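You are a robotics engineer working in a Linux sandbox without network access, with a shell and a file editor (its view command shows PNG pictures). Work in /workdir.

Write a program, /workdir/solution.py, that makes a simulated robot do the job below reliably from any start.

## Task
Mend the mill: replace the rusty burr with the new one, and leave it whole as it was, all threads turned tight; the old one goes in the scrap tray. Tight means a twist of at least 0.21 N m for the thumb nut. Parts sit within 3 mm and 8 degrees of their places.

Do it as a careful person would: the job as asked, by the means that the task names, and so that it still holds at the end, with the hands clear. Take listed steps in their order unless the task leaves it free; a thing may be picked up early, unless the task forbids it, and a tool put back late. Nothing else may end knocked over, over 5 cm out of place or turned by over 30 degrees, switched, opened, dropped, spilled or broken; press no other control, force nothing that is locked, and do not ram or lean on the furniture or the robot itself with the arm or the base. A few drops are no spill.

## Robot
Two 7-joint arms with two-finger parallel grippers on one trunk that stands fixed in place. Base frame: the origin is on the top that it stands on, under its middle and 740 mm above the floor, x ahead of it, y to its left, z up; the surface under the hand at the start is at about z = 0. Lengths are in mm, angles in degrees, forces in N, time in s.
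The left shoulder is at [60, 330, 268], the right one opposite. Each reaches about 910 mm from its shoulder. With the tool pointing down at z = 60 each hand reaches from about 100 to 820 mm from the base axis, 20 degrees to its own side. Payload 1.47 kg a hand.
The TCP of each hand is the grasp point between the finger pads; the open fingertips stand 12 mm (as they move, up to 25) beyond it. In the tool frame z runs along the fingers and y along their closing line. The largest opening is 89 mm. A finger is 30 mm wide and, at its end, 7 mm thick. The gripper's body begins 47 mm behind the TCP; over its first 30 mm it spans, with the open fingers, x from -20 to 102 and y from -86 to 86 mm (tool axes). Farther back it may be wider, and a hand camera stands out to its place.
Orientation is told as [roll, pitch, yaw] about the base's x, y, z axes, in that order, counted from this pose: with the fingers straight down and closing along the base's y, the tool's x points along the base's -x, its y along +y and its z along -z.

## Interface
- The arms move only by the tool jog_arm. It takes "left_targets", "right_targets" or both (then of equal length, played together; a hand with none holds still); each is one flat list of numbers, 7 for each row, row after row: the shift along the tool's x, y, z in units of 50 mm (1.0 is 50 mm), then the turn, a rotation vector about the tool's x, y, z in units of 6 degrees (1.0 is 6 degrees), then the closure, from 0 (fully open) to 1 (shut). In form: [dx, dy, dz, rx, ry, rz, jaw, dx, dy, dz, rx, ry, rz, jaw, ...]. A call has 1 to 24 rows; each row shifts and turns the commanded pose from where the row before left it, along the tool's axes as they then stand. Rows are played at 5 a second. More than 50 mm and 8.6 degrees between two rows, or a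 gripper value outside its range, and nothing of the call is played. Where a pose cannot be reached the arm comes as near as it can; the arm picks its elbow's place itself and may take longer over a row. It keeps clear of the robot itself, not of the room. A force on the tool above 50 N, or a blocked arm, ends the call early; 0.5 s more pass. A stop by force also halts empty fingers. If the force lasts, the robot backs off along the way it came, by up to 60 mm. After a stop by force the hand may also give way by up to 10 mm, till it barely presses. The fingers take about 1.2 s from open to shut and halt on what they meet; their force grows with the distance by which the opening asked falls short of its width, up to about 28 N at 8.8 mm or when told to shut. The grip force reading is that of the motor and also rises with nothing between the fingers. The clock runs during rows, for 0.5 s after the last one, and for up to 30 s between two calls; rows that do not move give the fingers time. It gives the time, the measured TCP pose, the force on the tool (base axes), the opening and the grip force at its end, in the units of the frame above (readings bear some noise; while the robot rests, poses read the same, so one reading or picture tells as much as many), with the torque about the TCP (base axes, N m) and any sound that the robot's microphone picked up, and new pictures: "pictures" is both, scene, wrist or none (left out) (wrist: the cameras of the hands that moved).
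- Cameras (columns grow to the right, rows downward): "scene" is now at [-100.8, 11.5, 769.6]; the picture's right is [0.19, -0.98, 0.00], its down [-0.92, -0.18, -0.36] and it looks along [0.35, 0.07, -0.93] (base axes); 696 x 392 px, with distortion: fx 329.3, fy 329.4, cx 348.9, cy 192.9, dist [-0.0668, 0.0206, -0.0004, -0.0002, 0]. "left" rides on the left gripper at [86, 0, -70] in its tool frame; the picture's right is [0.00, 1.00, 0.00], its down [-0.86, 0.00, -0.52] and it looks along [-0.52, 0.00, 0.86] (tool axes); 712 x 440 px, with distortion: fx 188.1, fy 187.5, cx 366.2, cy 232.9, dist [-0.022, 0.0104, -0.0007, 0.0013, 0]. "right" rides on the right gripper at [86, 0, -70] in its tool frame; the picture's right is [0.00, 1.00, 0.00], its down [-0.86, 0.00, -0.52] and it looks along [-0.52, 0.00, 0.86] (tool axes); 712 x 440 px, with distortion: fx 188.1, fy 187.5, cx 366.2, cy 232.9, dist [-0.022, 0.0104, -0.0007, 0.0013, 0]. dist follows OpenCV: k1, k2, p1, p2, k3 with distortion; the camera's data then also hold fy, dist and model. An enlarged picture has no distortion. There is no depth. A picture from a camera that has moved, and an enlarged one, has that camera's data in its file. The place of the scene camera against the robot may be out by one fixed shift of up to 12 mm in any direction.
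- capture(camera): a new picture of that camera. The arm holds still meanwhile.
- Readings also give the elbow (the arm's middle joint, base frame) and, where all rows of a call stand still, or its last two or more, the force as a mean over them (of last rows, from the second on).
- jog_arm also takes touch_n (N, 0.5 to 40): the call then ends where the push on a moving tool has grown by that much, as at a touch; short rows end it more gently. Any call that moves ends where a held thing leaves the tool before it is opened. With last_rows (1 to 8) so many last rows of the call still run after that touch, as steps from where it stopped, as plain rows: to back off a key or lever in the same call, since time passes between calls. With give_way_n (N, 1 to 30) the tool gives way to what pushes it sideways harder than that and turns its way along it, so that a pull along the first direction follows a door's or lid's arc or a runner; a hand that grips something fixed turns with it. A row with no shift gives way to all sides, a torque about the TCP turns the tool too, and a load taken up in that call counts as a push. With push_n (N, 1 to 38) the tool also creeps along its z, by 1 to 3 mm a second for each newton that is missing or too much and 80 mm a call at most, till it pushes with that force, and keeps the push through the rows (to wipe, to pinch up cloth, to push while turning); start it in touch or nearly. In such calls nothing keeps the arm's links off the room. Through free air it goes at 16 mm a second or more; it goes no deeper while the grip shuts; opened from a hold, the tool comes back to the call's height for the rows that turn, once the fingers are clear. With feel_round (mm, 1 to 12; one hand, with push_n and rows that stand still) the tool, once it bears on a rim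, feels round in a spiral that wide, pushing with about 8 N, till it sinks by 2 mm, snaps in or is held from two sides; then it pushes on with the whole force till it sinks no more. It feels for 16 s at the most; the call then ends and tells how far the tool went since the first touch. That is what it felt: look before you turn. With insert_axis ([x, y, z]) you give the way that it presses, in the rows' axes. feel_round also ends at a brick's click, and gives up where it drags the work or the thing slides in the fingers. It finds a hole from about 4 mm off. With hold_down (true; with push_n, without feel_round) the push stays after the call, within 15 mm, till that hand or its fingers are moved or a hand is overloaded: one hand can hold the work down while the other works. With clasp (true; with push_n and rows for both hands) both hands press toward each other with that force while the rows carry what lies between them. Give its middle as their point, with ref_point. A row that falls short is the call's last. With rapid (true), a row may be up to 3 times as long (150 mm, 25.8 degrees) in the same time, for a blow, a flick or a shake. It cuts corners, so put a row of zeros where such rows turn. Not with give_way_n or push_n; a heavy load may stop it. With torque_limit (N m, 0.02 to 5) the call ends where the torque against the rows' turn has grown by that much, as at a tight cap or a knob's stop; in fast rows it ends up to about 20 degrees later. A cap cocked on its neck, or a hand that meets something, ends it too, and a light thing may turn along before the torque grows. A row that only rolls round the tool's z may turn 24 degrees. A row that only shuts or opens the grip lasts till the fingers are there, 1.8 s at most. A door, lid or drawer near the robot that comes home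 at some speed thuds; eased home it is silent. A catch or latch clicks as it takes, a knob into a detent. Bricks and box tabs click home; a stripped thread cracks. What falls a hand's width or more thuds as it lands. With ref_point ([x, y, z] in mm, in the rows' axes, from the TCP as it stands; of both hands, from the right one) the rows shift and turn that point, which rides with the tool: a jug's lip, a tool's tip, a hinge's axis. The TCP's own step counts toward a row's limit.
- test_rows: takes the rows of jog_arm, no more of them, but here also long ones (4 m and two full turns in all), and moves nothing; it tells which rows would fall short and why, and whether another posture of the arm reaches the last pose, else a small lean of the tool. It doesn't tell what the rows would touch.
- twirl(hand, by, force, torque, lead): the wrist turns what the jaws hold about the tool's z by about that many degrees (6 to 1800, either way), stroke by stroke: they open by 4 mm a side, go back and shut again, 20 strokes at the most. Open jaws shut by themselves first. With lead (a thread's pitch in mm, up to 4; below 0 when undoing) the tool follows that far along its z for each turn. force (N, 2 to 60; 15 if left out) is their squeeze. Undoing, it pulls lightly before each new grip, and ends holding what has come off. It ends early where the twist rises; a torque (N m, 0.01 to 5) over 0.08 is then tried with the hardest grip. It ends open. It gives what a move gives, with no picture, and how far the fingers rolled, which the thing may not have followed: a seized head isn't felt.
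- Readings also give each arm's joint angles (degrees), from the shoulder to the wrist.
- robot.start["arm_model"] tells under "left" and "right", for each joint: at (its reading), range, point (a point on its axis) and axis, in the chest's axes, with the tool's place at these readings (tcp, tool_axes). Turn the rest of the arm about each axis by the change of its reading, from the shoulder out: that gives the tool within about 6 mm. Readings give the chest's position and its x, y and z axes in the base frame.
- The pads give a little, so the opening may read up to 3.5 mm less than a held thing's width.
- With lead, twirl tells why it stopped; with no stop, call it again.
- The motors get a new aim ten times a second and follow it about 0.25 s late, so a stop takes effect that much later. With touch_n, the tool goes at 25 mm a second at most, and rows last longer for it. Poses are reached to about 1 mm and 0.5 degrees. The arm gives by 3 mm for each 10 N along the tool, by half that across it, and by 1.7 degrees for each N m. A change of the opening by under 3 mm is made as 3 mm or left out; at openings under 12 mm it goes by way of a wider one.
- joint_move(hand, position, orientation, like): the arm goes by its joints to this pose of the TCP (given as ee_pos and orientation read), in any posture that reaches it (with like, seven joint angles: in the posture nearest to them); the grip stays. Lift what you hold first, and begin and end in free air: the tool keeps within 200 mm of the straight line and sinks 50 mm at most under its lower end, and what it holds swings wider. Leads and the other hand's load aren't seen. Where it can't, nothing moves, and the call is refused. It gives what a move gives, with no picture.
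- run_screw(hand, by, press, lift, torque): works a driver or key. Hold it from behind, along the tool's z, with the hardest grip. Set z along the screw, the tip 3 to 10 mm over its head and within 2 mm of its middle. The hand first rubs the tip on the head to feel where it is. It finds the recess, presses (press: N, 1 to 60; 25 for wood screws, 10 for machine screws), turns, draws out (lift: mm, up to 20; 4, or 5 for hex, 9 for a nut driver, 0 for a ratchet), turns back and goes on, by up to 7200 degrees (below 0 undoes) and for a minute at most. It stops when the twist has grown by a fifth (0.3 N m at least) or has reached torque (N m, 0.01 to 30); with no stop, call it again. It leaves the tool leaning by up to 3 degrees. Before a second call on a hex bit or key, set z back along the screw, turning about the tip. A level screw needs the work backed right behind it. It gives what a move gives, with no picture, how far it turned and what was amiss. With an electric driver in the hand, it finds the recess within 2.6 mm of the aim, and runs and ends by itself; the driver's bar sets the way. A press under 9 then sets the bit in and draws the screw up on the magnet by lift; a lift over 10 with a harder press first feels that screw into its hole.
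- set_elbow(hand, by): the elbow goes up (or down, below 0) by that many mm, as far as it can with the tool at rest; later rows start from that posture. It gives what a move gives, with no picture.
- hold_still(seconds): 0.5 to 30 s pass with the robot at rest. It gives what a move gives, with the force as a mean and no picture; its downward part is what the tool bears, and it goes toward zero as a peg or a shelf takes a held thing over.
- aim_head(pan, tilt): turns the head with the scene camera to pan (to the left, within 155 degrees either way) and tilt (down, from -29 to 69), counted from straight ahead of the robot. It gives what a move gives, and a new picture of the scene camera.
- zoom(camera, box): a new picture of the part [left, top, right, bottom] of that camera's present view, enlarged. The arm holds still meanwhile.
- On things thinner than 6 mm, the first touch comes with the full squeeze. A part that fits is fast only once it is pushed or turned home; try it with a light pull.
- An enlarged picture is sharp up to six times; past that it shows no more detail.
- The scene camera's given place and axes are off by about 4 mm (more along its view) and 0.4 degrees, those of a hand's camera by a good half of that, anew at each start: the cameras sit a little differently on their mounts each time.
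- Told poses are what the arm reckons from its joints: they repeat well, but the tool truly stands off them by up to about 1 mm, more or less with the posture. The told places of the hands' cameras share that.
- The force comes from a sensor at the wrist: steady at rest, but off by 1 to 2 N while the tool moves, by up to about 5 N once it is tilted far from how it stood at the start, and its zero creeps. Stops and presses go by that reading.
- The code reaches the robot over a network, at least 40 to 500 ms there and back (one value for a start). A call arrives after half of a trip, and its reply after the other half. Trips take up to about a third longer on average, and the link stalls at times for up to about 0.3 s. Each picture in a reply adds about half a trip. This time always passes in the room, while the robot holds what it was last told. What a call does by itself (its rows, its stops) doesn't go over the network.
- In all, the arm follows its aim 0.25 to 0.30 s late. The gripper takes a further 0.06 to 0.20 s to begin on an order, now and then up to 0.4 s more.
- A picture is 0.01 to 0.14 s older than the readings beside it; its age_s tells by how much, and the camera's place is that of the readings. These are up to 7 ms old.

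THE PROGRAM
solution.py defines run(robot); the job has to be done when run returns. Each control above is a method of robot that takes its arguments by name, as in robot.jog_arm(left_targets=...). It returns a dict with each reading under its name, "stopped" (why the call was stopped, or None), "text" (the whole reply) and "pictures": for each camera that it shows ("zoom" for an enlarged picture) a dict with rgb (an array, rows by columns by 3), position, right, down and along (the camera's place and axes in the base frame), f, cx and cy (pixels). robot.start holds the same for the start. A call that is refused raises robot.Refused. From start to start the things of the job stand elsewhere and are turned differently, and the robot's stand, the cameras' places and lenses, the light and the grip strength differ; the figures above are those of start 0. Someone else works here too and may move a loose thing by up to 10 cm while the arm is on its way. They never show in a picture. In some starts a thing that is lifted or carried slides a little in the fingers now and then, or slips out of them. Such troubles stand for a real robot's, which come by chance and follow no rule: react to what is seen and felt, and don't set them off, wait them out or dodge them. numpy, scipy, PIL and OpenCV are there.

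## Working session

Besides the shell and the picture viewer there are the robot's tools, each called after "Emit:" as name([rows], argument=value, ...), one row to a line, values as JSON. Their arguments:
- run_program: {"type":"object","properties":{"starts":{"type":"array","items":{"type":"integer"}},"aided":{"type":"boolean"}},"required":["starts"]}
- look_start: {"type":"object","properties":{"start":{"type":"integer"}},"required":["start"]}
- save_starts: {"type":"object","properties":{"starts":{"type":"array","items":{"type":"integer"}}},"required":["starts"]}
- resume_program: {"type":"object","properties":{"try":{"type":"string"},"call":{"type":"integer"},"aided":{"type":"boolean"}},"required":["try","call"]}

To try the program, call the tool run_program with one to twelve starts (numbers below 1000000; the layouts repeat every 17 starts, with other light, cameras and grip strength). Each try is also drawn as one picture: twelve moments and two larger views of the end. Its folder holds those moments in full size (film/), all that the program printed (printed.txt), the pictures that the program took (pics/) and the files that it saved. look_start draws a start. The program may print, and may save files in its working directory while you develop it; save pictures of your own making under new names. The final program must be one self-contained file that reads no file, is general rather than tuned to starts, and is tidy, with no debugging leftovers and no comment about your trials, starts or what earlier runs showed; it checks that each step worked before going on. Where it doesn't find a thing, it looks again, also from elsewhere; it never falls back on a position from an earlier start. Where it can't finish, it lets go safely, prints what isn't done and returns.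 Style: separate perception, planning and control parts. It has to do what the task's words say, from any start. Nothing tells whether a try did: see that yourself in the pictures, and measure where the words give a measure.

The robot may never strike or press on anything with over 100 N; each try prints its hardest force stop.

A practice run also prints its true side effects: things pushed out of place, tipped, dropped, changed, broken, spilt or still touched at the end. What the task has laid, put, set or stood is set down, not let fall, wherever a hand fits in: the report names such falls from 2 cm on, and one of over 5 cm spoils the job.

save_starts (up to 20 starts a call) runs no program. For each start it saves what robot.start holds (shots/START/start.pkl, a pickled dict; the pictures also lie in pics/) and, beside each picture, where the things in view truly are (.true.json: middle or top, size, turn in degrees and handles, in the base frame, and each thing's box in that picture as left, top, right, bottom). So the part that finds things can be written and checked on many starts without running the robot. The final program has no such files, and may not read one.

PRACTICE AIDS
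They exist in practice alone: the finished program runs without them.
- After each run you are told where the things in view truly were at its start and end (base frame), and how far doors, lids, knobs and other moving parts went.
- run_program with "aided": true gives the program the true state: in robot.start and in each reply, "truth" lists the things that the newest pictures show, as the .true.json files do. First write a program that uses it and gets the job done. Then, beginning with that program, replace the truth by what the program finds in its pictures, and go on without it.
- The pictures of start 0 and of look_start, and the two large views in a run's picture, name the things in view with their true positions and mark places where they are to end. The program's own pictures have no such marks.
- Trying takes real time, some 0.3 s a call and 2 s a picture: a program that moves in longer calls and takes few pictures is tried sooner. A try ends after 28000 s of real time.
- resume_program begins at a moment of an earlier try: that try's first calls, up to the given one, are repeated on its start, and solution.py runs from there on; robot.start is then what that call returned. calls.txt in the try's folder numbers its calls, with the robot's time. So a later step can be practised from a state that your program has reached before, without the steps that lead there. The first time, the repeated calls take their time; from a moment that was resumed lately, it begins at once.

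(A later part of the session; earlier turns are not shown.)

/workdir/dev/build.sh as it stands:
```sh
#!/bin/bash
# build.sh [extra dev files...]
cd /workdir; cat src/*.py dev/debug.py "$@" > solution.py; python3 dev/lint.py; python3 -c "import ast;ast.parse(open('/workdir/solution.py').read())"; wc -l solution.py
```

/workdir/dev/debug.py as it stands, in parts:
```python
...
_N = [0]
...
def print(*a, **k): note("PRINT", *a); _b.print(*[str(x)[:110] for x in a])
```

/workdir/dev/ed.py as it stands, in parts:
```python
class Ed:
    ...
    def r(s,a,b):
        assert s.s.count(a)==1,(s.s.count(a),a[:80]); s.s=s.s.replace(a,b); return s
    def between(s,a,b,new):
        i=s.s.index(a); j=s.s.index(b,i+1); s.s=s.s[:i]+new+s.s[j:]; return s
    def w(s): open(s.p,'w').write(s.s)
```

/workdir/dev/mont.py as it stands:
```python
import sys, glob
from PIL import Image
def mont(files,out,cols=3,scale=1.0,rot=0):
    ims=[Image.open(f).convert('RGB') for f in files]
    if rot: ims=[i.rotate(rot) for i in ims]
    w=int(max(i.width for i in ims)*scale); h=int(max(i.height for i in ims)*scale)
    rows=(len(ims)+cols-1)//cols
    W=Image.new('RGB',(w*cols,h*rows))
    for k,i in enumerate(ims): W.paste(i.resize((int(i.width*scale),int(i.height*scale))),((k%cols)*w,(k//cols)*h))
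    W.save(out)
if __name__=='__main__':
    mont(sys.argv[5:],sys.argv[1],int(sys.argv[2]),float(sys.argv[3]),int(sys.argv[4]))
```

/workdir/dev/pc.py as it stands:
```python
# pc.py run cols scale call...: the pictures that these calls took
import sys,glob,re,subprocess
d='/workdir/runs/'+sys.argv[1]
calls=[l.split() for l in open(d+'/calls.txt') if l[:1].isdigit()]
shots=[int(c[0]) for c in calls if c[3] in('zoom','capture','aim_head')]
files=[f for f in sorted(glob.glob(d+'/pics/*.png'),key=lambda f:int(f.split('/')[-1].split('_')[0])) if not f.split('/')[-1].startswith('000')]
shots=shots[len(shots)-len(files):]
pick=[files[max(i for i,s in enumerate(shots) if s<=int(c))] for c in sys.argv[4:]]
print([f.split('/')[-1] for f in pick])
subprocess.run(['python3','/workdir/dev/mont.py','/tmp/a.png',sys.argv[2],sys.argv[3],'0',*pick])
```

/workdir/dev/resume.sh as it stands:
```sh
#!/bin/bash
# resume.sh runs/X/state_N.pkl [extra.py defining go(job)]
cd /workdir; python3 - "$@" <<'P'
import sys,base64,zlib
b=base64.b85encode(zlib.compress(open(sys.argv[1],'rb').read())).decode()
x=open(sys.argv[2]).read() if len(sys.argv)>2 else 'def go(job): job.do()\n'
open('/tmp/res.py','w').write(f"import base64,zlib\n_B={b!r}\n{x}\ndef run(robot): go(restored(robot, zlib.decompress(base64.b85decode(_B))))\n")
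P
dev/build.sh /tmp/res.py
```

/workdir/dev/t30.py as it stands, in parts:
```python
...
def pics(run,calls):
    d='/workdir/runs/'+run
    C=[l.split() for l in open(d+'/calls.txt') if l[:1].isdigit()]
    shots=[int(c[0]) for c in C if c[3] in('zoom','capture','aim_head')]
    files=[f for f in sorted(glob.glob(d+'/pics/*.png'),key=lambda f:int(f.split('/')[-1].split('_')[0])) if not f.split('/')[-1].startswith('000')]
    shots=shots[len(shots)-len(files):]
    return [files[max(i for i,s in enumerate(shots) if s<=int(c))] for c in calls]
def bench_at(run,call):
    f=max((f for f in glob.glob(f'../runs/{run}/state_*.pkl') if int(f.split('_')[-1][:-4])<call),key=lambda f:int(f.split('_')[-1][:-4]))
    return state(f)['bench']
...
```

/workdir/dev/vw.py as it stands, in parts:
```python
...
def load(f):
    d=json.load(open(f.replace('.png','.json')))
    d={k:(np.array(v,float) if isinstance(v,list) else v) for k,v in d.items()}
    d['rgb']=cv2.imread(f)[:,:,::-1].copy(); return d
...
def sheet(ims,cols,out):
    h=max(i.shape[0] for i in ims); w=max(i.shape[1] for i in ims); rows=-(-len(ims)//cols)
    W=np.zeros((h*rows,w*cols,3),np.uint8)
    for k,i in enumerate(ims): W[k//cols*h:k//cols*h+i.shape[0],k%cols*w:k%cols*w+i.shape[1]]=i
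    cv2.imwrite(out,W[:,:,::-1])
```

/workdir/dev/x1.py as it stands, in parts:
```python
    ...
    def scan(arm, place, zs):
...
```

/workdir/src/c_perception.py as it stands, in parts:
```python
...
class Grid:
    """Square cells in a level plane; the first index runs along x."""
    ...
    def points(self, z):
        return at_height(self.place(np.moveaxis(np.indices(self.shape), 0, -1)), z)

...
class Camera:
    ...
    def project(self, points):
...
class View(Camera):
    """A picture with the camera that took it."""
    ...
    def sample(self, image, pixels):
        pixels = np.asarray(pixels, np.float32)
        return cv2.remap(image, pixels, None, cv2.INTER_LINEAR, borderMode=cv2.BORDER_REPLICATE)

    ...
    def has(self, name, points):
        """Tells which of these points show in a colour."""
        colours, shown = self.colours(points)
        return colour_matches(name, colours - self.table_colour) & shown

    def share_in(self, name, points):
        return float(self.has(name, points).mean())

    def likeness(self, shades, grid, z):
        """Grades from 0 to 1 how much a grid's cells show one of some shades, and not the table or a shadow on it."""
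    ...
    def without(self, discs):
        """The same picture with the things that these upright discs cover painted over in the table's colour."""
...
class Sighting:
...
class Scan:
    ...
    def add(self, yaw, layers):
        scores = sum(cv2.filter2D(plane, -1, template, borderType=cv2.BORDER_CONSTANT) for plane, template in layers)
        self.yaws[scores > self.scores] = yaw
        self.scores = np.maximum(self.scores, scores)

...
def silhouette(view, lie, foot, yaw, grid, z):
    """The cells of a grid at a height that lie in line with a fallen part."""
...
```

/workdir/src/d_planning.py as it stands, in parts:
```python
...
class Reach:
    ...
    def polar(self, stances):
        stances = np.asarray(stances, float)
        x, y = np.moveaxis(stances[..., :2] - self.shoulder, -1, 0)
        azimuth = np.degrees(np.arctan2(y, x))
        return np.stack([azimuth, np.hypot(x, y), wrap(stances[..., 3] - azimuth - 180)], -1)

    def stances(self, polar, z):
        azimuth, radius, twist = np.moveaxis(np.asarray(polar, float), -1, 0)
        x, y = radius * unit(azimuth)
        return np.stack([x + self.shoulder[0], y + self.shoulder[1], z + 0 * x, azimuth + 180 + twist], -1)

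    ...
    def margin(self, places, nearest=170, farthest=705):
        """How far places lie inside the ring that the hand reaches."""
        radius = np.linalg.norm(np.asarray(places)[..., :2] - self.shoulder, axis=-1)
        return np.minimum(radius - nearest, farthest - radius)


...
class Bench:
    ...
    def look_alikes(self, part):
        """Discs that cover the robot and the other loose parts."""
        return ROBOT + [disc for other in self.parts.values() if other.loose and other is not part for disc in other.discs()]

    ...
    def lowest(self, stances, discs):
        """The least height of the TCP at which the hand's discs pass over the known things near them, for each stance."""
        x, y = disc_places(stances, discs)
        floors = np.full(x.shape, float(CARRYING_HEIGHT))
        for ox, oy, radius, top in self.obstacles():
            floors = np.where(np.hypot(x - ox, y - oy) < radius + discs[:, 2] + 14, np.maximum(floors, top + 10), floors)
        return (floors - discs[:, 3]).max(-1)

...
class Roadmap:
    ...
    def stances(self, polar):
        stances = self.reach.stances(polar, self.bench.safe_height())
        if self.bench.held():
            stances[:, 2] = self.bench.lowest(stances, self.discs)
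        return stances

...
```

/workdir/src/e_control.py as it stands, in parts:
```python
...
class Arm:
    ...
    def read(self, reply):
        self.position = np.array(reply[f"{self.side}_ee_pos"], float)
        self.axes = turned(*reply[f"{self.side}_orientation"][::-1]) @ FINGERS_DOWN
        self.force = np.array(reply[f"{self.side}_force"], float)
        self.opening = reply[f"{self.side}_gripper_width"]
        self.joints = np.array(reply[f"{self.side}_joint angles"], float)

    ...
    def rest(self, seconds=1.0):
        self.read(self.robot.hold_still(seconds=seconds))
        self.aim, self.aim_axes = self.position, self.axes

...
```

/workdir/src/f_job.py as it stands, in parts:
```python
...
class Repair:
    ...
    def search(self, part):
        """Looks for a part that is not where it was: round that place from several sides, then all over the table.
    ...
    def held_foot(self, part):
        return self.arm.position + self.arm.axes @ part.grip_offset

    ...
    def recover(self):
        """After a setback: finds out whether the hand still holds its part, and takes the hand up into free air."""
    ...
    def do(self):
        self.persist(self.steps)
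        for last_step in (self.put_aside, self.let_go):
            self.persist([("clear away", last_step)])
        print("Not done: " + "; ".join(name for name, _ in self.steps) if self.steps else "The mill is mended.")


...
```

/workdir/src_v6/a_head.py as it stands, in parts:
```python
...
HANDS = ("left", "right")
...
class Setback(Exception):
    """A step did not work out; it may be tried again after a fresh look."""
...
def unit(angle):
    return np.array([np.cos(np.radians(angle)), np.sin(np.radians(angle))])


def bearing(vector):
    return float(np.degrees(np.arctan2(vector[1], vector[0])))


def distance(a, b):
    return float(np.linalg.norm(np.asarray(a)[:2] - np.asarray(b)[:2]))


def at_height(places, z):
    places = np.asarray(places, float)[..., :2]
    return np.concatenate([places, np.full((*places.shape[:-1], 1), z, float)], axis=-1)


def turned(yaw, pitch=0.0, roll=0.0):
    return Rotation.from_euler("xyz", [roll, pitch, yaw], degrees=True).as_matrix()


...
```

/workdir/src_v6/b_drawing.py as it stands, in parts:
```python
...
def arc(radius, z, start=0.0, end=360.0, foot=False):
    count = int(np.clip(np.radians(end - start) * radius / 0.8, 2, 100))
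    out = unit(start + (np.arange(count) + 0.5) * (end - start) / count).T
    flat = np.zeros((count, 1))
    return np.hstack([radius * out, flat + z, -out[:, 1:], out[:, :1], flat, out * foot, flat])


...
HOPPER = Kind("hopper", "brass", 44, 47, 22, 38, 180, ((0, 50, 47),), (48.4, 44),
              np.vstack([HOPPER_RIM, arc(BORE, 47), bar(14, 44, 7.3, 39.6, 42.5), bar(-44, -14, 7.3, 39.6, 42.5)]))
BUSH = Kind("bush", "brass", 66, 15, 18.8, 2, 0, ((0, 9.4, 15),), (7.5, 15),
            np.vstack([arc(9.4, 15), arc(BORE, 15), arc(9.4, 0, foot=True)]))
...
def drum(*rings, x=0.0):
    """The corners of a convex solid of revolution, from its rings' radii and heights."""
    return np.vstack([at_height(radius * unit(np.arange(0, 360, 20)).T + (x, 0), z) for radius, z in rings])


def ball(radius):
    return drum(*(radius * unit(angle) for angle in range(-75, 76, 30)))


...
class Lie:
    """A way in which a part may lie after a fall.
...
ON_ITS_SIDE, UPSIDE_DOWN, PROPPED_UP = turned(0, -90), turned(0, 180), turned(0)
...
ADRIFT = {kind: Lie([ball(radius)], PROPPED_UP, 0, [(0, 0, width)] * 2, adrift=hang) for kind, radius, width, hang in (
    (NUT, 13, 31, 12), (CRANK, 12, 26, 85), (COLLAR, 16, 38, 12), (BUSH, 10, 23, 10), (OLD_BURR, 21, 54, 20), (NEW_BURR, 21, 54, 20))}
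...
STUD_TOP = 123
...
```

View /workdir/runs/047_start119/film.png

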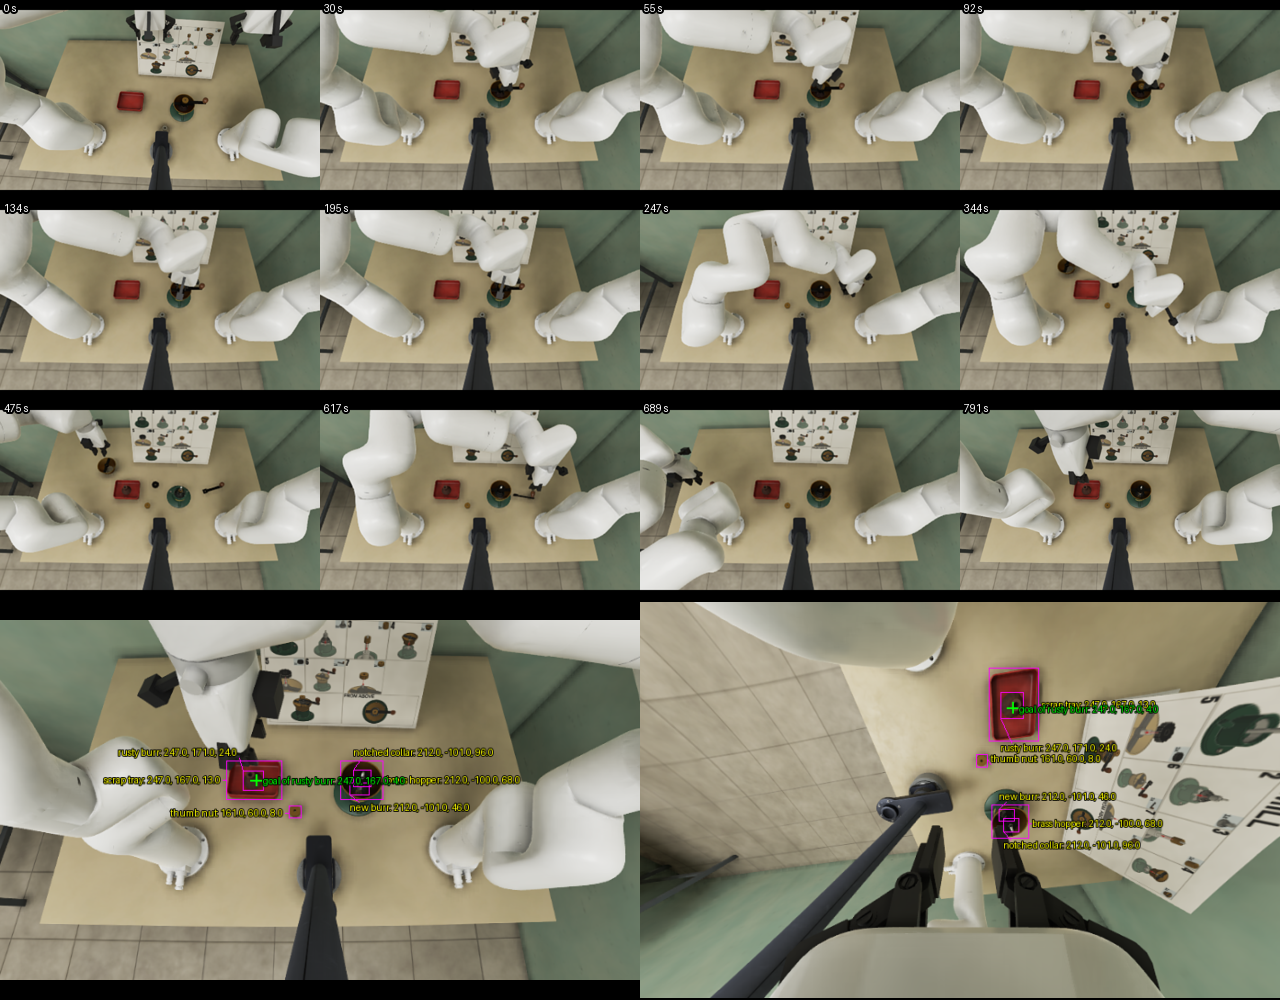

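```bash
cd /workdir && grep -B4 -A22 "left the tool" runs/047_start130/log.txt | cut -c1-170 | head -70
```

```text
[249 c142] twist -150.00 False 2100.00 27.90 [ 0.4 -0.4 -0.3]
[259 c147] twist -150.00 False 2160.00 27.90 [ 0.7  0.  -0.1]
[261 c148] lift thumb nut [ 0.11  0.5  33.9 ] -11.07
[268 c152]   !! (heard: thud)
[268 c152]   STOP stopped in row 9 (left hand): the held thing left the tool; the commanded pose is now the measured one
[268 c152] PRINT Setback: stopped in row 9 (left hand): the held thing left the tool; the commanded pose is now the measured one
[270 c153] lost thumb nut [185.58 -75.38  58.3 ]
[282 c161] way thumb nut False 11 23.00 [ 78. -13.  -2. 139.   0.  54.  33.]
[283 c163] spot thumb nut ([194.1  -42.74   0.  ] [  8.52  32.64 -58.3 ] 0.00 0.61 None)
[283 c163] == next: lay the crank aside
[291 c166] way crank False 12 30.94 [ 64. -36.   7. 157.   5.  59. 111.]
[296 c169] lift crank [-0.02  0.26 26.7 ] 0.00
[303 c172] way crank True 9 -3.42 [ 67.  12.  11. 130.  -3.  38. 122.]
[308 c174] set down crank [ 159.84 -119.8    26.7   222.53] True -1.40
[309 c175] == next: lay the notched collar aside
[318 c180] way notched collar False 10 27.57 [ 68. -34.   3. 159.   2.  55.  84.]
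[324 c183] lift notched collar [-0.12 -0.29 26.4 ] -30.00
[334 c187] way notched collar True 16 30.46 [ 59.  26.  15. 113.  -9.  42.  36.]
[339 c189] set down notched collar [ 219.89 -180.29   26.4   137.42] True -0.30
[340 c190] == next: lay the hopper aside
[351 c195] way hopper False 17 28.00 [ 60. -34.  12. 159.   8.  55. 109.]
[358 c199] lift hopper [ 0.33  1.02 63.29] 0.00
[368 c202] way hopper True 16 34.85 [ 34. -23. -31. 161. -18.  40. 103.]
[372 c204] set down hopper [358.95 299.77  63.29 264.29] True 0.41
[374 c205] == next: lay the bush aside
[388 c211] way bush False 21 9.20 [ 68. -34.   4. 159.   3.  55.  -6.]
[394 c214] lift bush [ 0.41  0.02 27.6 ] -120.00
[404 c218] way bush True 10 9.30 [ 72.   7.  10. 140.  -2.  33.  31.]
--
[549 c292] way hopper False 2 63.11 [  8. -30.  -2. 156.  -2.  53.  90.]
[556 c296] between hopper ([-1.02  0.45  0.  ] 0.11 0.68)
[560 c299] between hopper ([ 0.04 -0.74  0.  ] -0.21 0.71)
[560 c299] lift hopper [-0.76 -0.08 63.3 ] 0.10
[564 c301]   STOP stopped in row 9 (left hand): the held thing left the tool; the commanded pose is now the measured one
[564 c301] PRINT Setback: stopped in row 9 (left hand): the held thing left the tool; the commanded pose is now the measured one
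[566 c302] lost hopper [295.   196.84  53.7 ]
[580 c309] way hopper False 15 45.08 [ 50. -53. -20. 167. -18.  65.  15.]
[583 c312] spot hopper None
[588 c314] way hopper False 11 55.00 [ 16. -42.  23. 161.  18.  59.  70.]
[591 c317] spot hopper None
[603 c320] way hopper False 21 28.62 [ 63. -46. -42. 158. -32.  64. -72.]
[608 c324] spot hopper None
[619 c331] spot hopper None
[619 c332] spot hopper None
[619 c333] spot hopper None
[619 c334] spot hopper None
[619 c335] spot hopper None
[619 c336] spot hopper None
[619 c337] spot hopper None
[644 c340] spot hopper None
[653 c345] spot hopper None
[662 c350] spot hopper None
[672 c355] spot hopper None
[685 c361] spot hopper None
[693 c366] spot hopper None
[693 c366] PRINT Setback: the hopper is nowhere to be had
[710 c373] way hopper False 3 49.24 [ 28. -50.   2. 167.   1.  62.  -1.]
```

View /workdir/runs/047_start130/film.png

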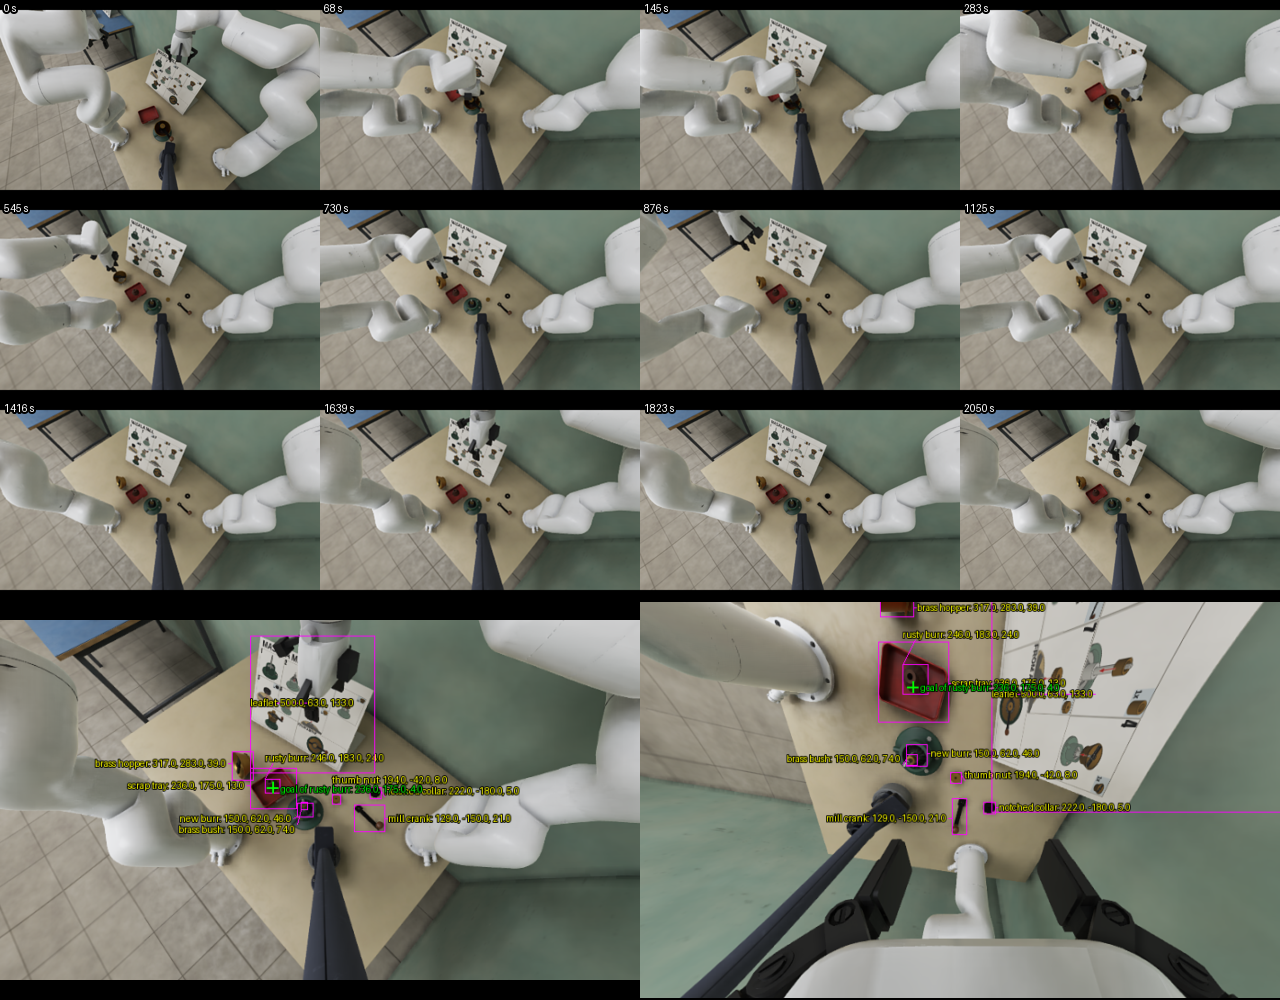

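```bash
cd /workdir && ls runs/047_start130/pics/*.png | wc -l; ls runs/047_start130/pics/*.png | sed 's/.*\///' | tr '\n' ' ' | cut -c1-900; python3 dev/pc.py 047_start130 3 0.7 296 312 317 324 1000 1010
```

```text
227
000_left.png 000_right.png 000_scene.png 009_scene.png 010_zoom.png 011_zoom.png 012_zoom.png 014_zoom.png 015_zoom.png 016_zoom.png 018_zoom.png 022_zoom.png 028_left.png 036_zoom.png 044_zoom.png 047_zoom.png 051_zoom.png 055_zoom.png 058_zoom.png 068_zoom.png 072_zoom.png 075_zoom.png 079_zoom.png 083_zoom.png 1003_zoom.png 1009_zoom.png 1014_zoom.png 1019_zoom.png 1029_zoom.png 1034_zoom.png 1041_zoom.png 1047_scene.png 1048_zoom.png 1049_zoom.png 1050_zoom.png 1051_zoom.png 1052_zoom.png 1053_zoom.png 1054_zoom.png 1057_zoom.png 1062_zoom.png 1067_zoom.png 1072_zoom.png 1078_zoom.png 1083_zoom.png 1088_zoom.png 198_zoom.png 276_zoom.png 287_zoom.png 293_zoom.png 297_zoom.png 313_zoom.png 319_zoom.png 322_zoom.png 337_zoom.png 343_zoom.png 346_zoom.png 360_zoom.png 365_zoom.png 373_zoom.png 379_scene.png 380_zoom.png 381_zoom.png 382_zoom.png 383_zoom.png 384_zoom.png 385_zoom.png 38
['343_zoom.png', '360_zoom.png', '365_zoom.png', '373_zoom.png', '1067_zoom.png', '1072_zoom.png']
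```

View /tmp/a.png

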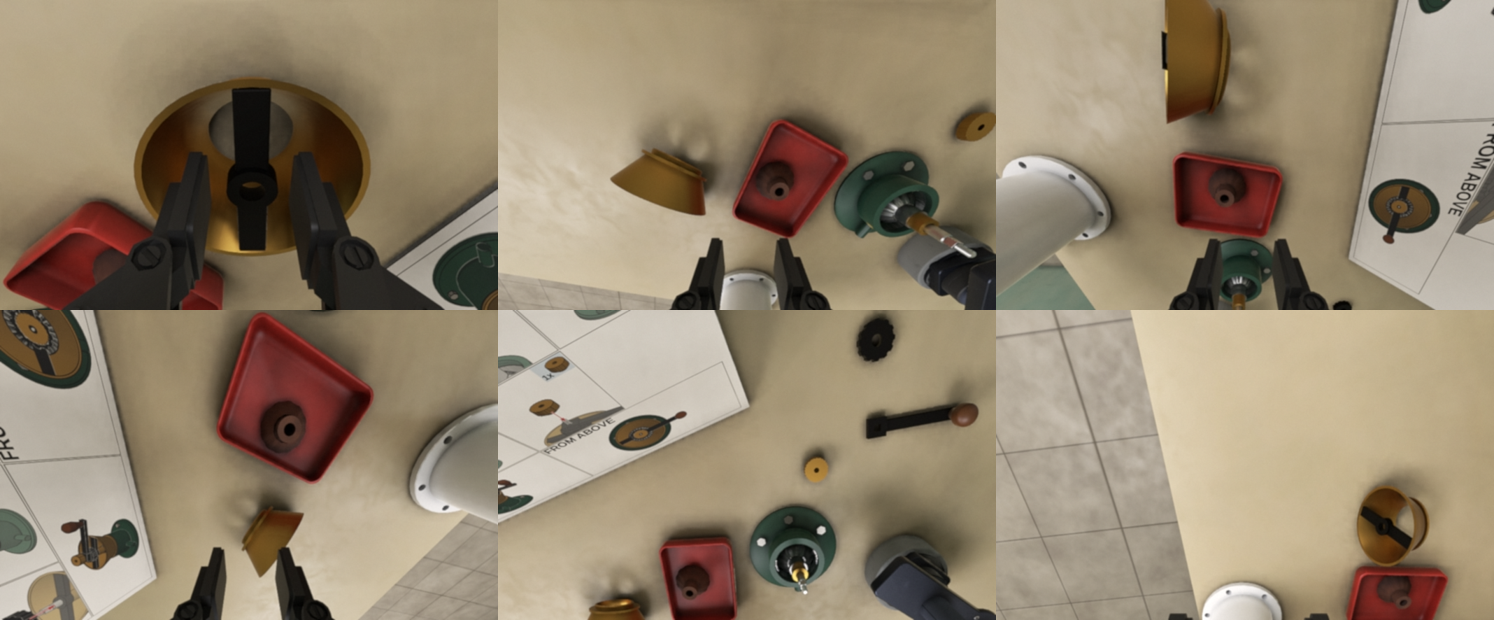

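```bash
cd /workdir/dev && cat > /tmp/e.py <<'E'
from ed import Ed
Ed('a_head.py').r('import least_squares','import differential_evolution, least_squares').w()
Ed('b_drawing.py').r('''OVERTURNED_NUT_OUTLINE =''','''ADRIFT[HOPPER] = Lie([ball(10)], PROPPED_UP, 180, [(0, 0, 34)], adrift=80)      # held by its rim
HOPPER_SOLID = drum((30, 0), (34, 5), (50, 44))
OVERTURNED_NUT_OUTLINE =''').w()
Ed('c_perception.py').between('def silhouette(','def covered_places','''def silhouette(view, solids, foot, axes, grid, z):
    """The cells of a grid at a height that lie in line with some convex solids."""
    mask = np.zeros(grid.shape, np.uint8)
    for solid in solids:
        rays = solid @ axes.T + foot - view.eye
        places = view.eye[:2] + rays[:, :2] * (z - view.eye[2]) / rays[:, 2:]
        sixteenths = np.rint(16 * (places - grid.low) / grid.step)[:, ::-1].astype(np.int32)
        cv2.fillConvexPoly(mask, cv2.convexHull(sixteenths), 1, shift=4)
    return mask.astype(np.float32)


''').r('silhouette(view, lie, centre, yaw, scan.template, z)','silhouette(view, lie.solids, centre, turned(yaw), scan.template, z)'
).r('''def find_adrift(views, kind, centre, span):
    """Finds the places, at any height, where pictures from several sides all show a patch of a part's colour and size."""
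''','''def find_tilted_hopper(views, centre, span):
    """Fits the hopper's silhouette in any pose to pictures from several sides. Gives a high place on its rim, off the bridge."""
    grid, z = Grid(centre[:2] - span - 120, centre[:2] + span + 120, 3), HOPPER.top
    evidence = [view.likeness(["brass"], grid, z) - 0.7 * view.has("table", grid.points(z)) for view in views]

    def pose(x, y, low, *lean):
        axes = Rotation.from_rotvec(np.radians([*lean, 0])).as_matrix()
        return np.array([x, y, low - (HOPPER_SOLID @ axes[2]).min()]), axes

    def insides(values):
        return np.array([silhouette(view, [HOPPER_SOLID], *pose(*values), grid, z) for view in views])

    bounds = [*np.add.outer(centre[:2], (-span, span)), (0, 70), (-80, 80), (-80, 80)]
    fit = differential_evolution(lambda values: -np.vdot(insides(values), evidence), bounds, seed=0, popsize=25, tol=0.003, polish=False)
    foot, axes = pose(*fit.x)
    note("hopper", foot, fit.x[2], np.hypot(*fit.x[3:]), -fit.fun / insides(fit.x).sum(), fit.nfev)

    def merit(angle):
        inside = np.vstack([arc(radius, 43, angle - 25, angle + 25)[:, :3] for radius in (32, 40)]) @ axes.T + foot
        return 50 * axes[2, :2] @ unit(angle) - 60 * np.mean([view.share_in("black", inside) for view in views])

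    angle = max(range(0, 360, 10), key=merit)
    rim, wall = foot + axes @ at_height(48 * unit(angle), 44), axes @ at_height(0.92 * unit(angle), -0.38)
    return Sighting(rim - (0, 0, 22), bearing(wall) + 90, support=-fit.fun / insides(fit.x).sum(), lie=ADRIFT[HOPPER])


def find_adrift(views, kind, centre, span):
    """Finds the places, at any height, where pictures from several sides all show a patch of a part's colour and size."""
    if kind is HOPPER:
        return [fit for fit in [find_tilted_hopper(views, centre, span)] if fit.support > 0.35]
''').r('range(-6, STUD_TOP, 4) if kind in ADRIFT','range(-6, STUD_TOP, 4)').w()
E
PYTHONPATH=. python3 /tmp/e.py && cat > t35.py <<'E'
import sys,time
exec(open('st.py').read())
from vw import load,sheet
exec(open('t30.py').read().split('ADRIFT_MIN=0.2')[1].split('\nCASES')[0].split('\nfor ')[0])
def trial(run,calls,centre,span=140,out=None):
    b=bench_at(run,calls[0]); part=b.parts[HOPPER]
    D=[load(f) for f in pics(run,calls)]
    V=[View(d).without(b.look_alikes(part)) for d in D]
    got=[]
    global note
    note=lambda *a:(got.append(a),print(*map(_f,a)))
    import scipy.optimize as so
    keep=[]
    def de(*a,**k): keep.append(so.differential_evolution(*a,**k)); return keep[-1]
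    globals()['differential_evolution']=de
    t=time.time(); s=find_tilted_hopper(V,np.array(centre,float),span); print(s.foot,s.yaw,s.support,round(time.time()-t,1),'s')
    x=keep[0].x; axes=Rotation.from_rotvec(np.radians([*x[3:],0])).as_matrix(); foot=got[0][1]
    print('middle',foot+axes@(0,0,23.5))
    ims=[]
    for v in V:
        im=v.rgb.astype(np.uint8).copy()
        for p in v.project(HOPPER_SOLID@axes.T+foot): cv2.circle(im,tuple(p.astype(int)),2,(0,255,255),-1)
        a,c=v.project([s.foot+(*(20*unit(s.yaw+90)),22),s.foot+(*(-20*unit(s.yaw+90)),22)]).astype(int); cv2.line(im,tuple(a),tuple(c),(255,0,255),2)
        ims.append(cv2.resize(im,None,fx=.7,fy=.7))
    return ims
if __name__=='__main__':
    sheet(trial('047_start130',[312,317,324],(295,197,54)),3,'/tmp/a.png')
E
sed -n 12,30p t30.py; python3 t35.py
```

```text
def bench_at(run,call):
    f=max((f for f in glob.glob(f'../runs/{run}/state_*.pkl') if int(f.split('_')[-1][:-4])<call),key=lambda f:int(f.split('_')[-1][:-4]))
    return state(f)['bench']
def T(run,calls,kind,c,true,show=False):
    b=bench_at(run,calls[0]); part=b.parts[kind]
    vs=[View(load(f)).without(b.look_alikes(part)) for f in pics(run,calls)]
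    f=b.best_sighting(find_adrift(vs,kind,np.array([*c,0.]),110),part)
    print(run,kind.name,f and ((f.foot+(0,0,ADRIFT[kind].radius)).round(1),round(float(f.support),2)),'true',true)
    return [v.rgb.astype(np.uint8) for v in vs]
if __name__=='__main__':
    import re
    ims=[]
    for run in ('041_start21','041_start26','042_start17','042_start18','042_start21','042_start26'):
        L=open(f'../runs/{run}/log.txt').read().split('\n'); n=0
        for i,l in enumerate(L):
            m=re.search(r'CHAOS (.*) from \[(.*?)\].*true (.*)',l)
            if m:
                kind=_KINDS[m[1]]; c=[float(x) for x in m[2].split()][:2]
                calls=[int(re.search(r' c(\d+)\]',x)[1]) for x in L[i:i+25] if '] spot ' in x][:3]
041_start21 bush (array([ 221.5, -181.5,   51.7]), 0.82) true ((224.00 -183.00 55.00) -92.00 73)
041_start26 new burr None true ((348.00 -132.00 17.00) 176.00 113)
042_start17 crank (array([ 162.5, -184.5,    5.6]), 0.48) true ((135.00 -220.00 13.00) 42.00 80)
042_start18 new burr None true ((253.00 151.00 31.00) -40.00 52)
042_start21 bush (array([ 227.5, -169. ,   55.7]), 0.76) true ((230.00 -170.00 58.00) -62.00 15)
042_start21 notched collar (array([ 235. , -200. ,   65.5]), 0.49) true ((233.00 -201.00 67.00) -82.00 110)
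042_start26 new burr None true ((338.00 -108.00 20.00) 12.00 0)
hopper [300.2  295.61  58.91] 0.35 103.19 0.54 7625
[335.54 254.91  73.44] 250.70192794852892 0.5404677544921774 2.8 s
middle [316.44 279.5   53.54]
```

View /tmp/a.png

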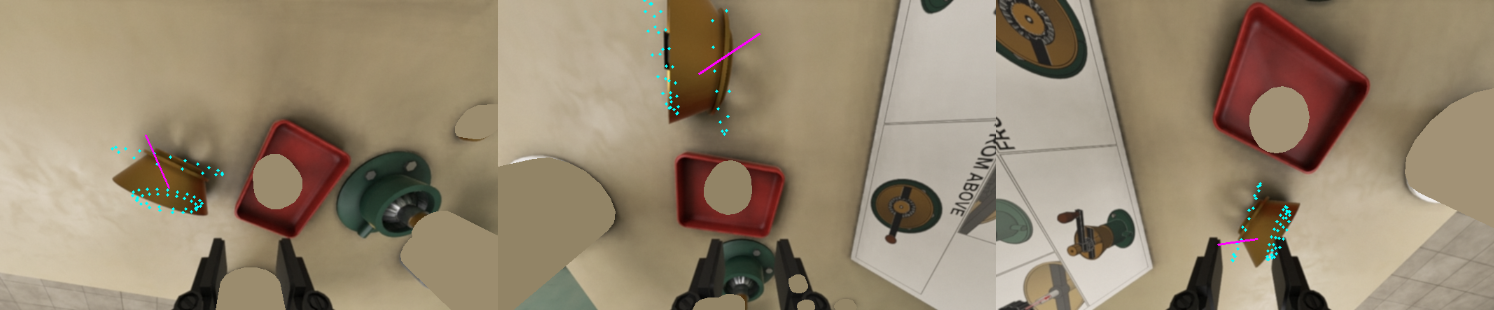

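```bash
cd /workdir/dev && cat > t36.py <<'E'
__name__='x'
exec(open('t35.py').read())
run='047_start130'; calls=[312,317,324]
b=bench_at(run,312); part=b.parts[HOPPER]
V=[View(load(f)).without(b.look_alikes(part)) for f in pics(run,calls)]
grid=Grid((200,130),(450,400),1); z=47
ims=[]
for v in V:
    rgb=v.sample(v.rgb,v.project(grid.points(z))).astype(np.uint8)
    e=v.likeness(['brass'],grid,z); t=v.has('table',grid.points(z))
    ims+=[rgb,(np.dstack([e,e,t*0.7])*255).astype(np.uint8)]
sheet(ims,6,'/tmp/a.png')
E
python3 t36.py
```

```text
(no output)
```

View /tmp/a.png

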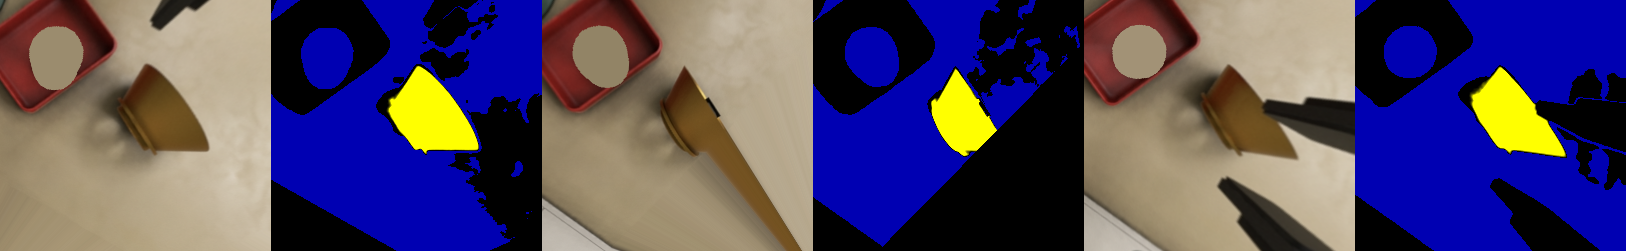

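```bash
cd /workdir/dev && cat >> t36.py <<'E'
grid=Grid((200,130),(450,400),1)
ev=np.array([v.likeness(['brass'],grid,z)-0.7*v.has('table',grid.points(z)) for v in V])
def loss(p):
    x,y,low,head,tilt,r0,r1,z1=p
    S=drum((r0,0),(r1,z1),(50,44)); ax=turned(head,-tilt)
    foot=np.array([x,y,low-(S@ax[2]).min()])
    return -np.vdot(np.array([silhouette(v,[S],foot,ax,grid,z) for v in V]),ev)
f=differential_evolution(loss,[(280,340),(250,310),(0,3),(180,260),(50,80),(20,35),(25,40),(3,8)],seed=0,tol=1e-3,polish=False)
print(f.x,f.fun)
E
python3 t36.py
```

```text
[303.24 256.08   0.02 259.93  74.6   20.67  28.36   6.93] -8842.595549076794
```

```bash
cd /workdir/dev && sed -i 's/(180,260)/(270,330)/' t36.py && python3 t36.py
```

```text
[328.5  264.91   0.3  303.29  69.22  26.6   27.96   6.79] -11971.85832564831
```

```bash
cd /workdir/dev && cat > /tmp/e.py <<'E'
from ed import Ed
Ed('b_drawing.py').r('drum((30, 0), (34, 5), (50, 44))','drum((26, 0), (31, 5), (50, 44))').w()
Ed('c_perception.py').between('    def pose(x, y, low','    def merit(','''    def pose(x, y, lowest, yaw, tilt):
        axes = turned(yaw, tilt)
        return np.array([x, y, lowest - (HOPPER_SOLID @ axes[2]).min()]), axes

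    def insides(values):
        return np.array([silhouette(view, [HOPPER_SOLID], *pose(*values), grid, z) for view in views])

    fits = [differential_evolution(lambda values: -np.vdot(insides(values), evidence), seed=0, tol=0.003, polish=False,
                                   bounds=[*np.add.outer(centre[:2], (-span, span)), (0, 70), (yaw, yaw + 80), (0, 80)])
            for yaw in range(0, 360, 60)]
    fit = min(fits, key=lambda fit: fit.fun)
    foot, axes = pose(*fit.x)
    note("hopper", foot, fit.x[2:], -fit.fun / insides(fit.x).sum(), [round(f.fun) for f in fits], sum(f.nfev for f in fits))

''').w()
E
PYTHONPATH=. python3 /tmp/e.py && sed -i 's/x=keep\[0\].x; axes=Rotation.from_rotvec(np.radians(\[\*x\[3:\],0\])).as_matrix()/x=min(keep,key=lambda f:f.fun).x; axes=turned(*x[3:])/' t35.py && python3 t35.py | tail -3
```

```text
hopper [327.76 265.9   30.58] [  0.74 122.78  67.96] 0.81 (-966 -1299 -1299 -1011 -999 -1016) 23925
[334.29 300.07  63.62] 68.02257394993683 0.8131957057868137 8.7 s
middle [315.96 284.21  39.4 ]
```

View /tmp/a.png

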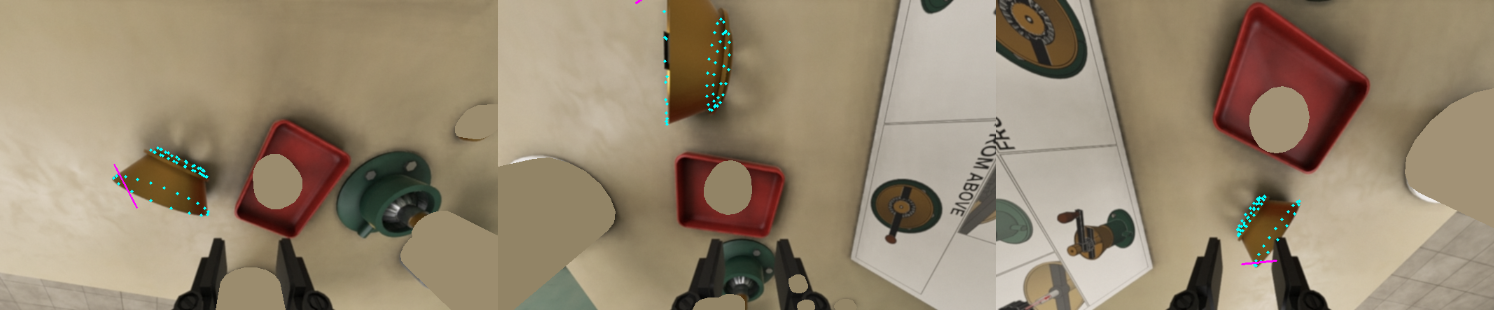

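```bash
cd /workdir && python3 - <<'E'
import re,glob,numpy as np
for f in sorted(glob.glob('runs/0*/log.txt')):
    n=int(f.split('/')[1][:3])
    if n not in (36,37,38,39,44,47): continue
    L=open(f).read().split('\n')
    for i,l in enumerate(L):
        m=re.search(r'\] lost ([a-z ]+) \[(.*?)\]',l)
        if not m: continue
        p=np.array(m[2].split(),float)
        prev=None
        for x in L[:i][::-1]:
            k=re.search(r'\] (spot) '+m[1]+r' \(\[(.*?)\]',x)
            if k: prev=np.array(k[2].split(),float)[:2]; break
            if '== next' in x: break
        if prev is None:
            k=[re.search(r'\] mill \w+ \[(.*?)\]',x) for x in L[:i]]; k=[x for x in k if x]; prev=np.array(k[-1][1].split(),float)[:2]
        nxt=None
        for x in L[i:i+40]:
            k=re.search(r'\] (spot|adrift) '+m[1]+r' \(?\[(.*?)\]',x)
            if k: nxt=np.array(k[2].split(),float)[:2]; tail=x.split()[-1]; break
        if nxt is None: print(f.split('/')[1],m[1],p,'?'); continue
        u=(p[:2]-prev); D=np.linalg.norm(u); u/=D; d=nxt-p[:2]
        print(f.split('/')[1],m[1],'z',round(p[2]),'gone',round(D),'ahead',round(d@u),'side',round(d@[-u[1],u[0]]),tail)
E
```

```text
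037_start14 thumb nut z 95 gone 1 ahead 1 side -1 None)
037_start15 bush [ 211.9  -200.16  123.7 ] ?
037_start15 bush [ 246.22 -404.76  135.36] ?
037_start16 bush z 12 gone 240 ahead 3 side -2 None)
037_start3 new burr [478.34 272.99 132.9 ] ?
038_start11 bush z 33 gone 67 ahead -39 side 1 None)
038_start15 bush z 115 gone 0 ahead -262 side 4 None)
038_start3 bush z 54 gone 136 ahead -72 side 36 0)
039_start8 bush z 110 gone 1 ahead 114 side 40 None)
039_start8 rusty burr [149.5   62.28  77.6 ] ?
044_start106 notched collar z 33 gone 294 ahead -26 side 13 None)
044_start106 rusty burr [ 211.43 -199.65   43.4 ] ?
044_start108 new burr z 32 gone 67 ahead -45 side -4 None)
044_start108 notched collar z 31 gone 56 ahead -53 side -5 None)
044_start113 bush z 32 gone 136 ahead 32 side 26 0)
047_start119 crank z 114 gone 85 ahead -107 side 35 1)
047_start120 thumb nut z 54 gone 144 ahead -27 side 14 None)
047_start129 notched collar z 32 gone 235 ahead -8 side -4 None)
047_start130 thumb nut z 58 gone 142 ahead -29 side 16 None)
047_start130 hopper [295.   196.84  53.7 ] ?
```

```bash
cd /workdir/dev && cat > /tmp/e.py <<'E'
from ed import Ed
Ed('c_perception.py').r('''    rim, wall = foot + axes @ at_height(48 * unit(angle), 44), axes @ at_height(0.92 * unit(angle), -0.38)
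    return Sighting(rim - (0, 0, 22), bearing(wall) + 90,''','''    place, normal = foot + axes @ at_height(43 * unit(angle), 33), axes @ at_height(0.92 * unit(angle), -0.38)
    return Sighting(place - (0, 0, 11), bearing(normal) + 90,''').r("Gives a high place on its rim, off the bridge.","Gives a high place on its wall, off the bridge.").w()
Ed('b_drawing.py').r("# held by its rim","# held by its wall").w()
Ed('d_planning.py').r('''    room = np.minimum(room, reach.margin(stances[:, :2] + 225 * unit(stances[:, 3]).T, 240, 640))
''','''    wrists, far_ends = stances[:, :2] + 225 * unit(stances[:, 3]).T, stances[:, :2] + 2.2 * part.lie.holds[-1][1] * unit(stances[:, 3] + 90).T
    room = np.minimum(room, reach.margin([wrists, far_ends], 240, 640).min(0))
''').r('''            stances[:, 2] = self.bench.lowest(stances, self.discs)
''','''            stances[:, 2] = np.maximum(self.bench.lowest(stances, self.discs), np.interp(polar[:, 1], (150, 205), (135, 30)))
''').r('''A loaded one keeps its load low and over the open table where it can.
''','''A loaded one keeps its load low and over the open table where it can;
    near the shoulder the arm does not get low.
''').w()
Ed('f_job.py').r('''max(self.arm.opening, BUSH.top)''','''max(self.arm.opening, 4.5 if part.kind is HOPPER else BUSH.top)''').r('''        arm = self.worker
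        if part.loose:
            to_tray''','''        arm = self.worker
        if part.loose and sum(self.balks[side, kind] for side in HANDS) > 2:
            self.balks.clear()
            part.place, part.misses = "lost", [arm.yaw] * 2
            raise Setback(f"neither hand gets to the {kind.name} as it stands")
        if part.loose:
            to_tray''').r('''            part.foot, part.place, part.fell = self.held_foot(part), "lost", True
''','''            here = self.held_foot(part)     # it fell a little before the hand stopped
            part.foot = here + at_height(min(distance(here, part.foot), 30) * unit(bearing(part.foot - here)), 0)
            part.place, part.fell = "lost", True
''').w()
E
PYTHONPATH=. python3 /tmp/e.py && cd .. && ls runs/047_start130/state* | tr '\n' ' '; grep "== next" runs/047_start130/log.txt | tail -4;  dev/resume.sh runs/047_start130/state_284.pkl 2>&1 | tail -1; cat dev/h_chaos.py dev/h_set.py
```

```text
runs/047_start130/state_1021.pkl runs/047_start130/state_1023.pkl runs/047_start130/state_163.pkl runs/047_start130/state_17.pkl runs/047_start130/state_175.pkl runs/047_start130/state_190.pkl runs/047_start130/state_205.pkl runs/047_start130/state_221.pkl runs/047_start130/state_237.pkl runs/047_start130/state_262.pkl runs/047_start130/state_283.pkl runs/047_start130/state_67.pkl [493 c262] == next: put on the bush
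[532 c283] == next: put on the hopper
[2044 c1021] == next: put on the hopper
[2050 c1023] == next: put on the hopper
2041 solution.py
# practice only: lets go of the held part at random moments, to exercise the recovery
P_DROP, MAX_DROPS, SALT, ONLY, NEAR = 0.22, 8, 0, None, None
_NAMES = {NUT: "thumb nut", CRANK: "mill crank", COLLAR: "notched collar", HOPPER: "brass hopper", BUSH: "brass bush", OLD_BURR: "rusty burr", NEW_BURR: "new burr"}
_J = {}
def _truth(job, name):
    for cam in (job.arm.side, "scene"):
        t = job.robot.capture(camera=cam).get("truth") or []
        t = t.get("things", t) if isinstance(t, dict) else t
        x = next((x for x in t if x.get("name") == name), None)
        if x: return [x.get(k) for k in ("centre", "yaw", "tilt")]
_play0 = Arm.play
def _play(self, rows, **guards):
    job = _J["job"]; part = job.bench.held()
    ks = None
    if part and NEAR:
        p, A, ks = self.aim.copy(), self.aim_axes, []
        for i, r in enumerate(rows[:22]):
            p = p + A @ r[:3] * 50; A = A @ Rotation.from_rotvec(np.radians(r[3:6]) * 6).as_matrix()
            if NEAR[0] < distance(p, job.bench.mill.foot) < NEAR[1] and not part.lie and _J.setdefault(part.kind, 0) < 1: ks.append(i)
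    if ks and _J["n"] < MAX_DROPS and (ONLY is None or part.kind in ONLY) and _J["rng"].random() < P_DROP:
        _J["n"] += 1; _J[part.kind] += 1
        k = int(_J["rng"].choice(ks)); rows = [list(r) for r in rows[:k + 1]]
        rows[-1][:6] = list(np.array(rows[-1][:6]) * _J["rng"].uniform(0.3, 1))
        _play0(self, rows)
        try: _play0(self, [[0, 0, 0, 0, 0, 0, 1 - (part.grip_width + 9) / 88.8]] * 3)
        except Setback: pass
        self.rest(1.0)
        _play0(self, [[0, 0, 0, 0, 0, 0, 1]] * 2)
        self.rest(2.0)
        note("CHAOS", part.kind.name, "from", job.held_foot(part).round(), "opening", self.opening, "true", _truth(job, _NAMES[part.kind]))
        raise Setback("chaos: the held thing left the tool")
    if (not NEAR and part and self.jaw == 1 and len(rows) > 3 and np.abs(np.array(rows)[:, :3]).sum() > 0.3 and _J["n"] < MAX_DROPS
            and (ONLY is None or part.kind in ONLY) and _J["rng"].random() < P_DROP * (1.6 if not any(guards.values()) else 0.6)):
        _J["n"] += 1
        k = int(_J["rng"].integers(0, min(len(rows), 24) - 1))
        rows = [list(r) for r in rows[:min(k + 3, 24)]]
        for r in rows[k:]: r[6] = 1 - (part.grip_width + 9) / 88.8
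        try: _play0(self, rows, **guards)
        except Setback: pass
        self.rest(1.0)
        _play0(self, [[0, 0, 0, 0, 0, 0, 1]] * 2)
        self.rest(2.0)
        note("CHAOS", part.kind.name, "from", job.held_foot(part).round(), "opening", self.opening, "true", _truth(job, _NAMES[part.kind]))
        raise Setback("chaos: the held thing left the tool")
    return _play0(self, rows, **guards)
Arm.play = _play
_do0 = Repair.do
def _do(self):
    _J.update(job=self, n=0, rng=np.random.default_rng(int(abs(self.robot.start["right_ee_pos"][1]) * 10) + SALT))
    _do0(self)
Repair.do = _do
P_DROP, MAX_DROPS, ONLY, NEAR = 0.5, 2, (NUT, COLLAR), (15, 40)
```

```bash
cd /workdir && cat > /tmp/go.py <<'E'
def go(job):
    _N[0] = 302
    p = job.bench.parts[HOPPER]; p.place, p.fell, p.foot = "lost", True, np.array([311., 222, 54])
    job.arm.jaw = 1.0; job.arm.rest(); job.recover()
    job.steps = job.steps[:1]
    job.do()
E
dev/resume.sh runs/047_start130/state_283.pkl /tmp/go.py | grep -v "unused local"
```

```text
unused top: ['CRANK_SOLIDS', 'true']
unused methods: []
2034 solution.py
```

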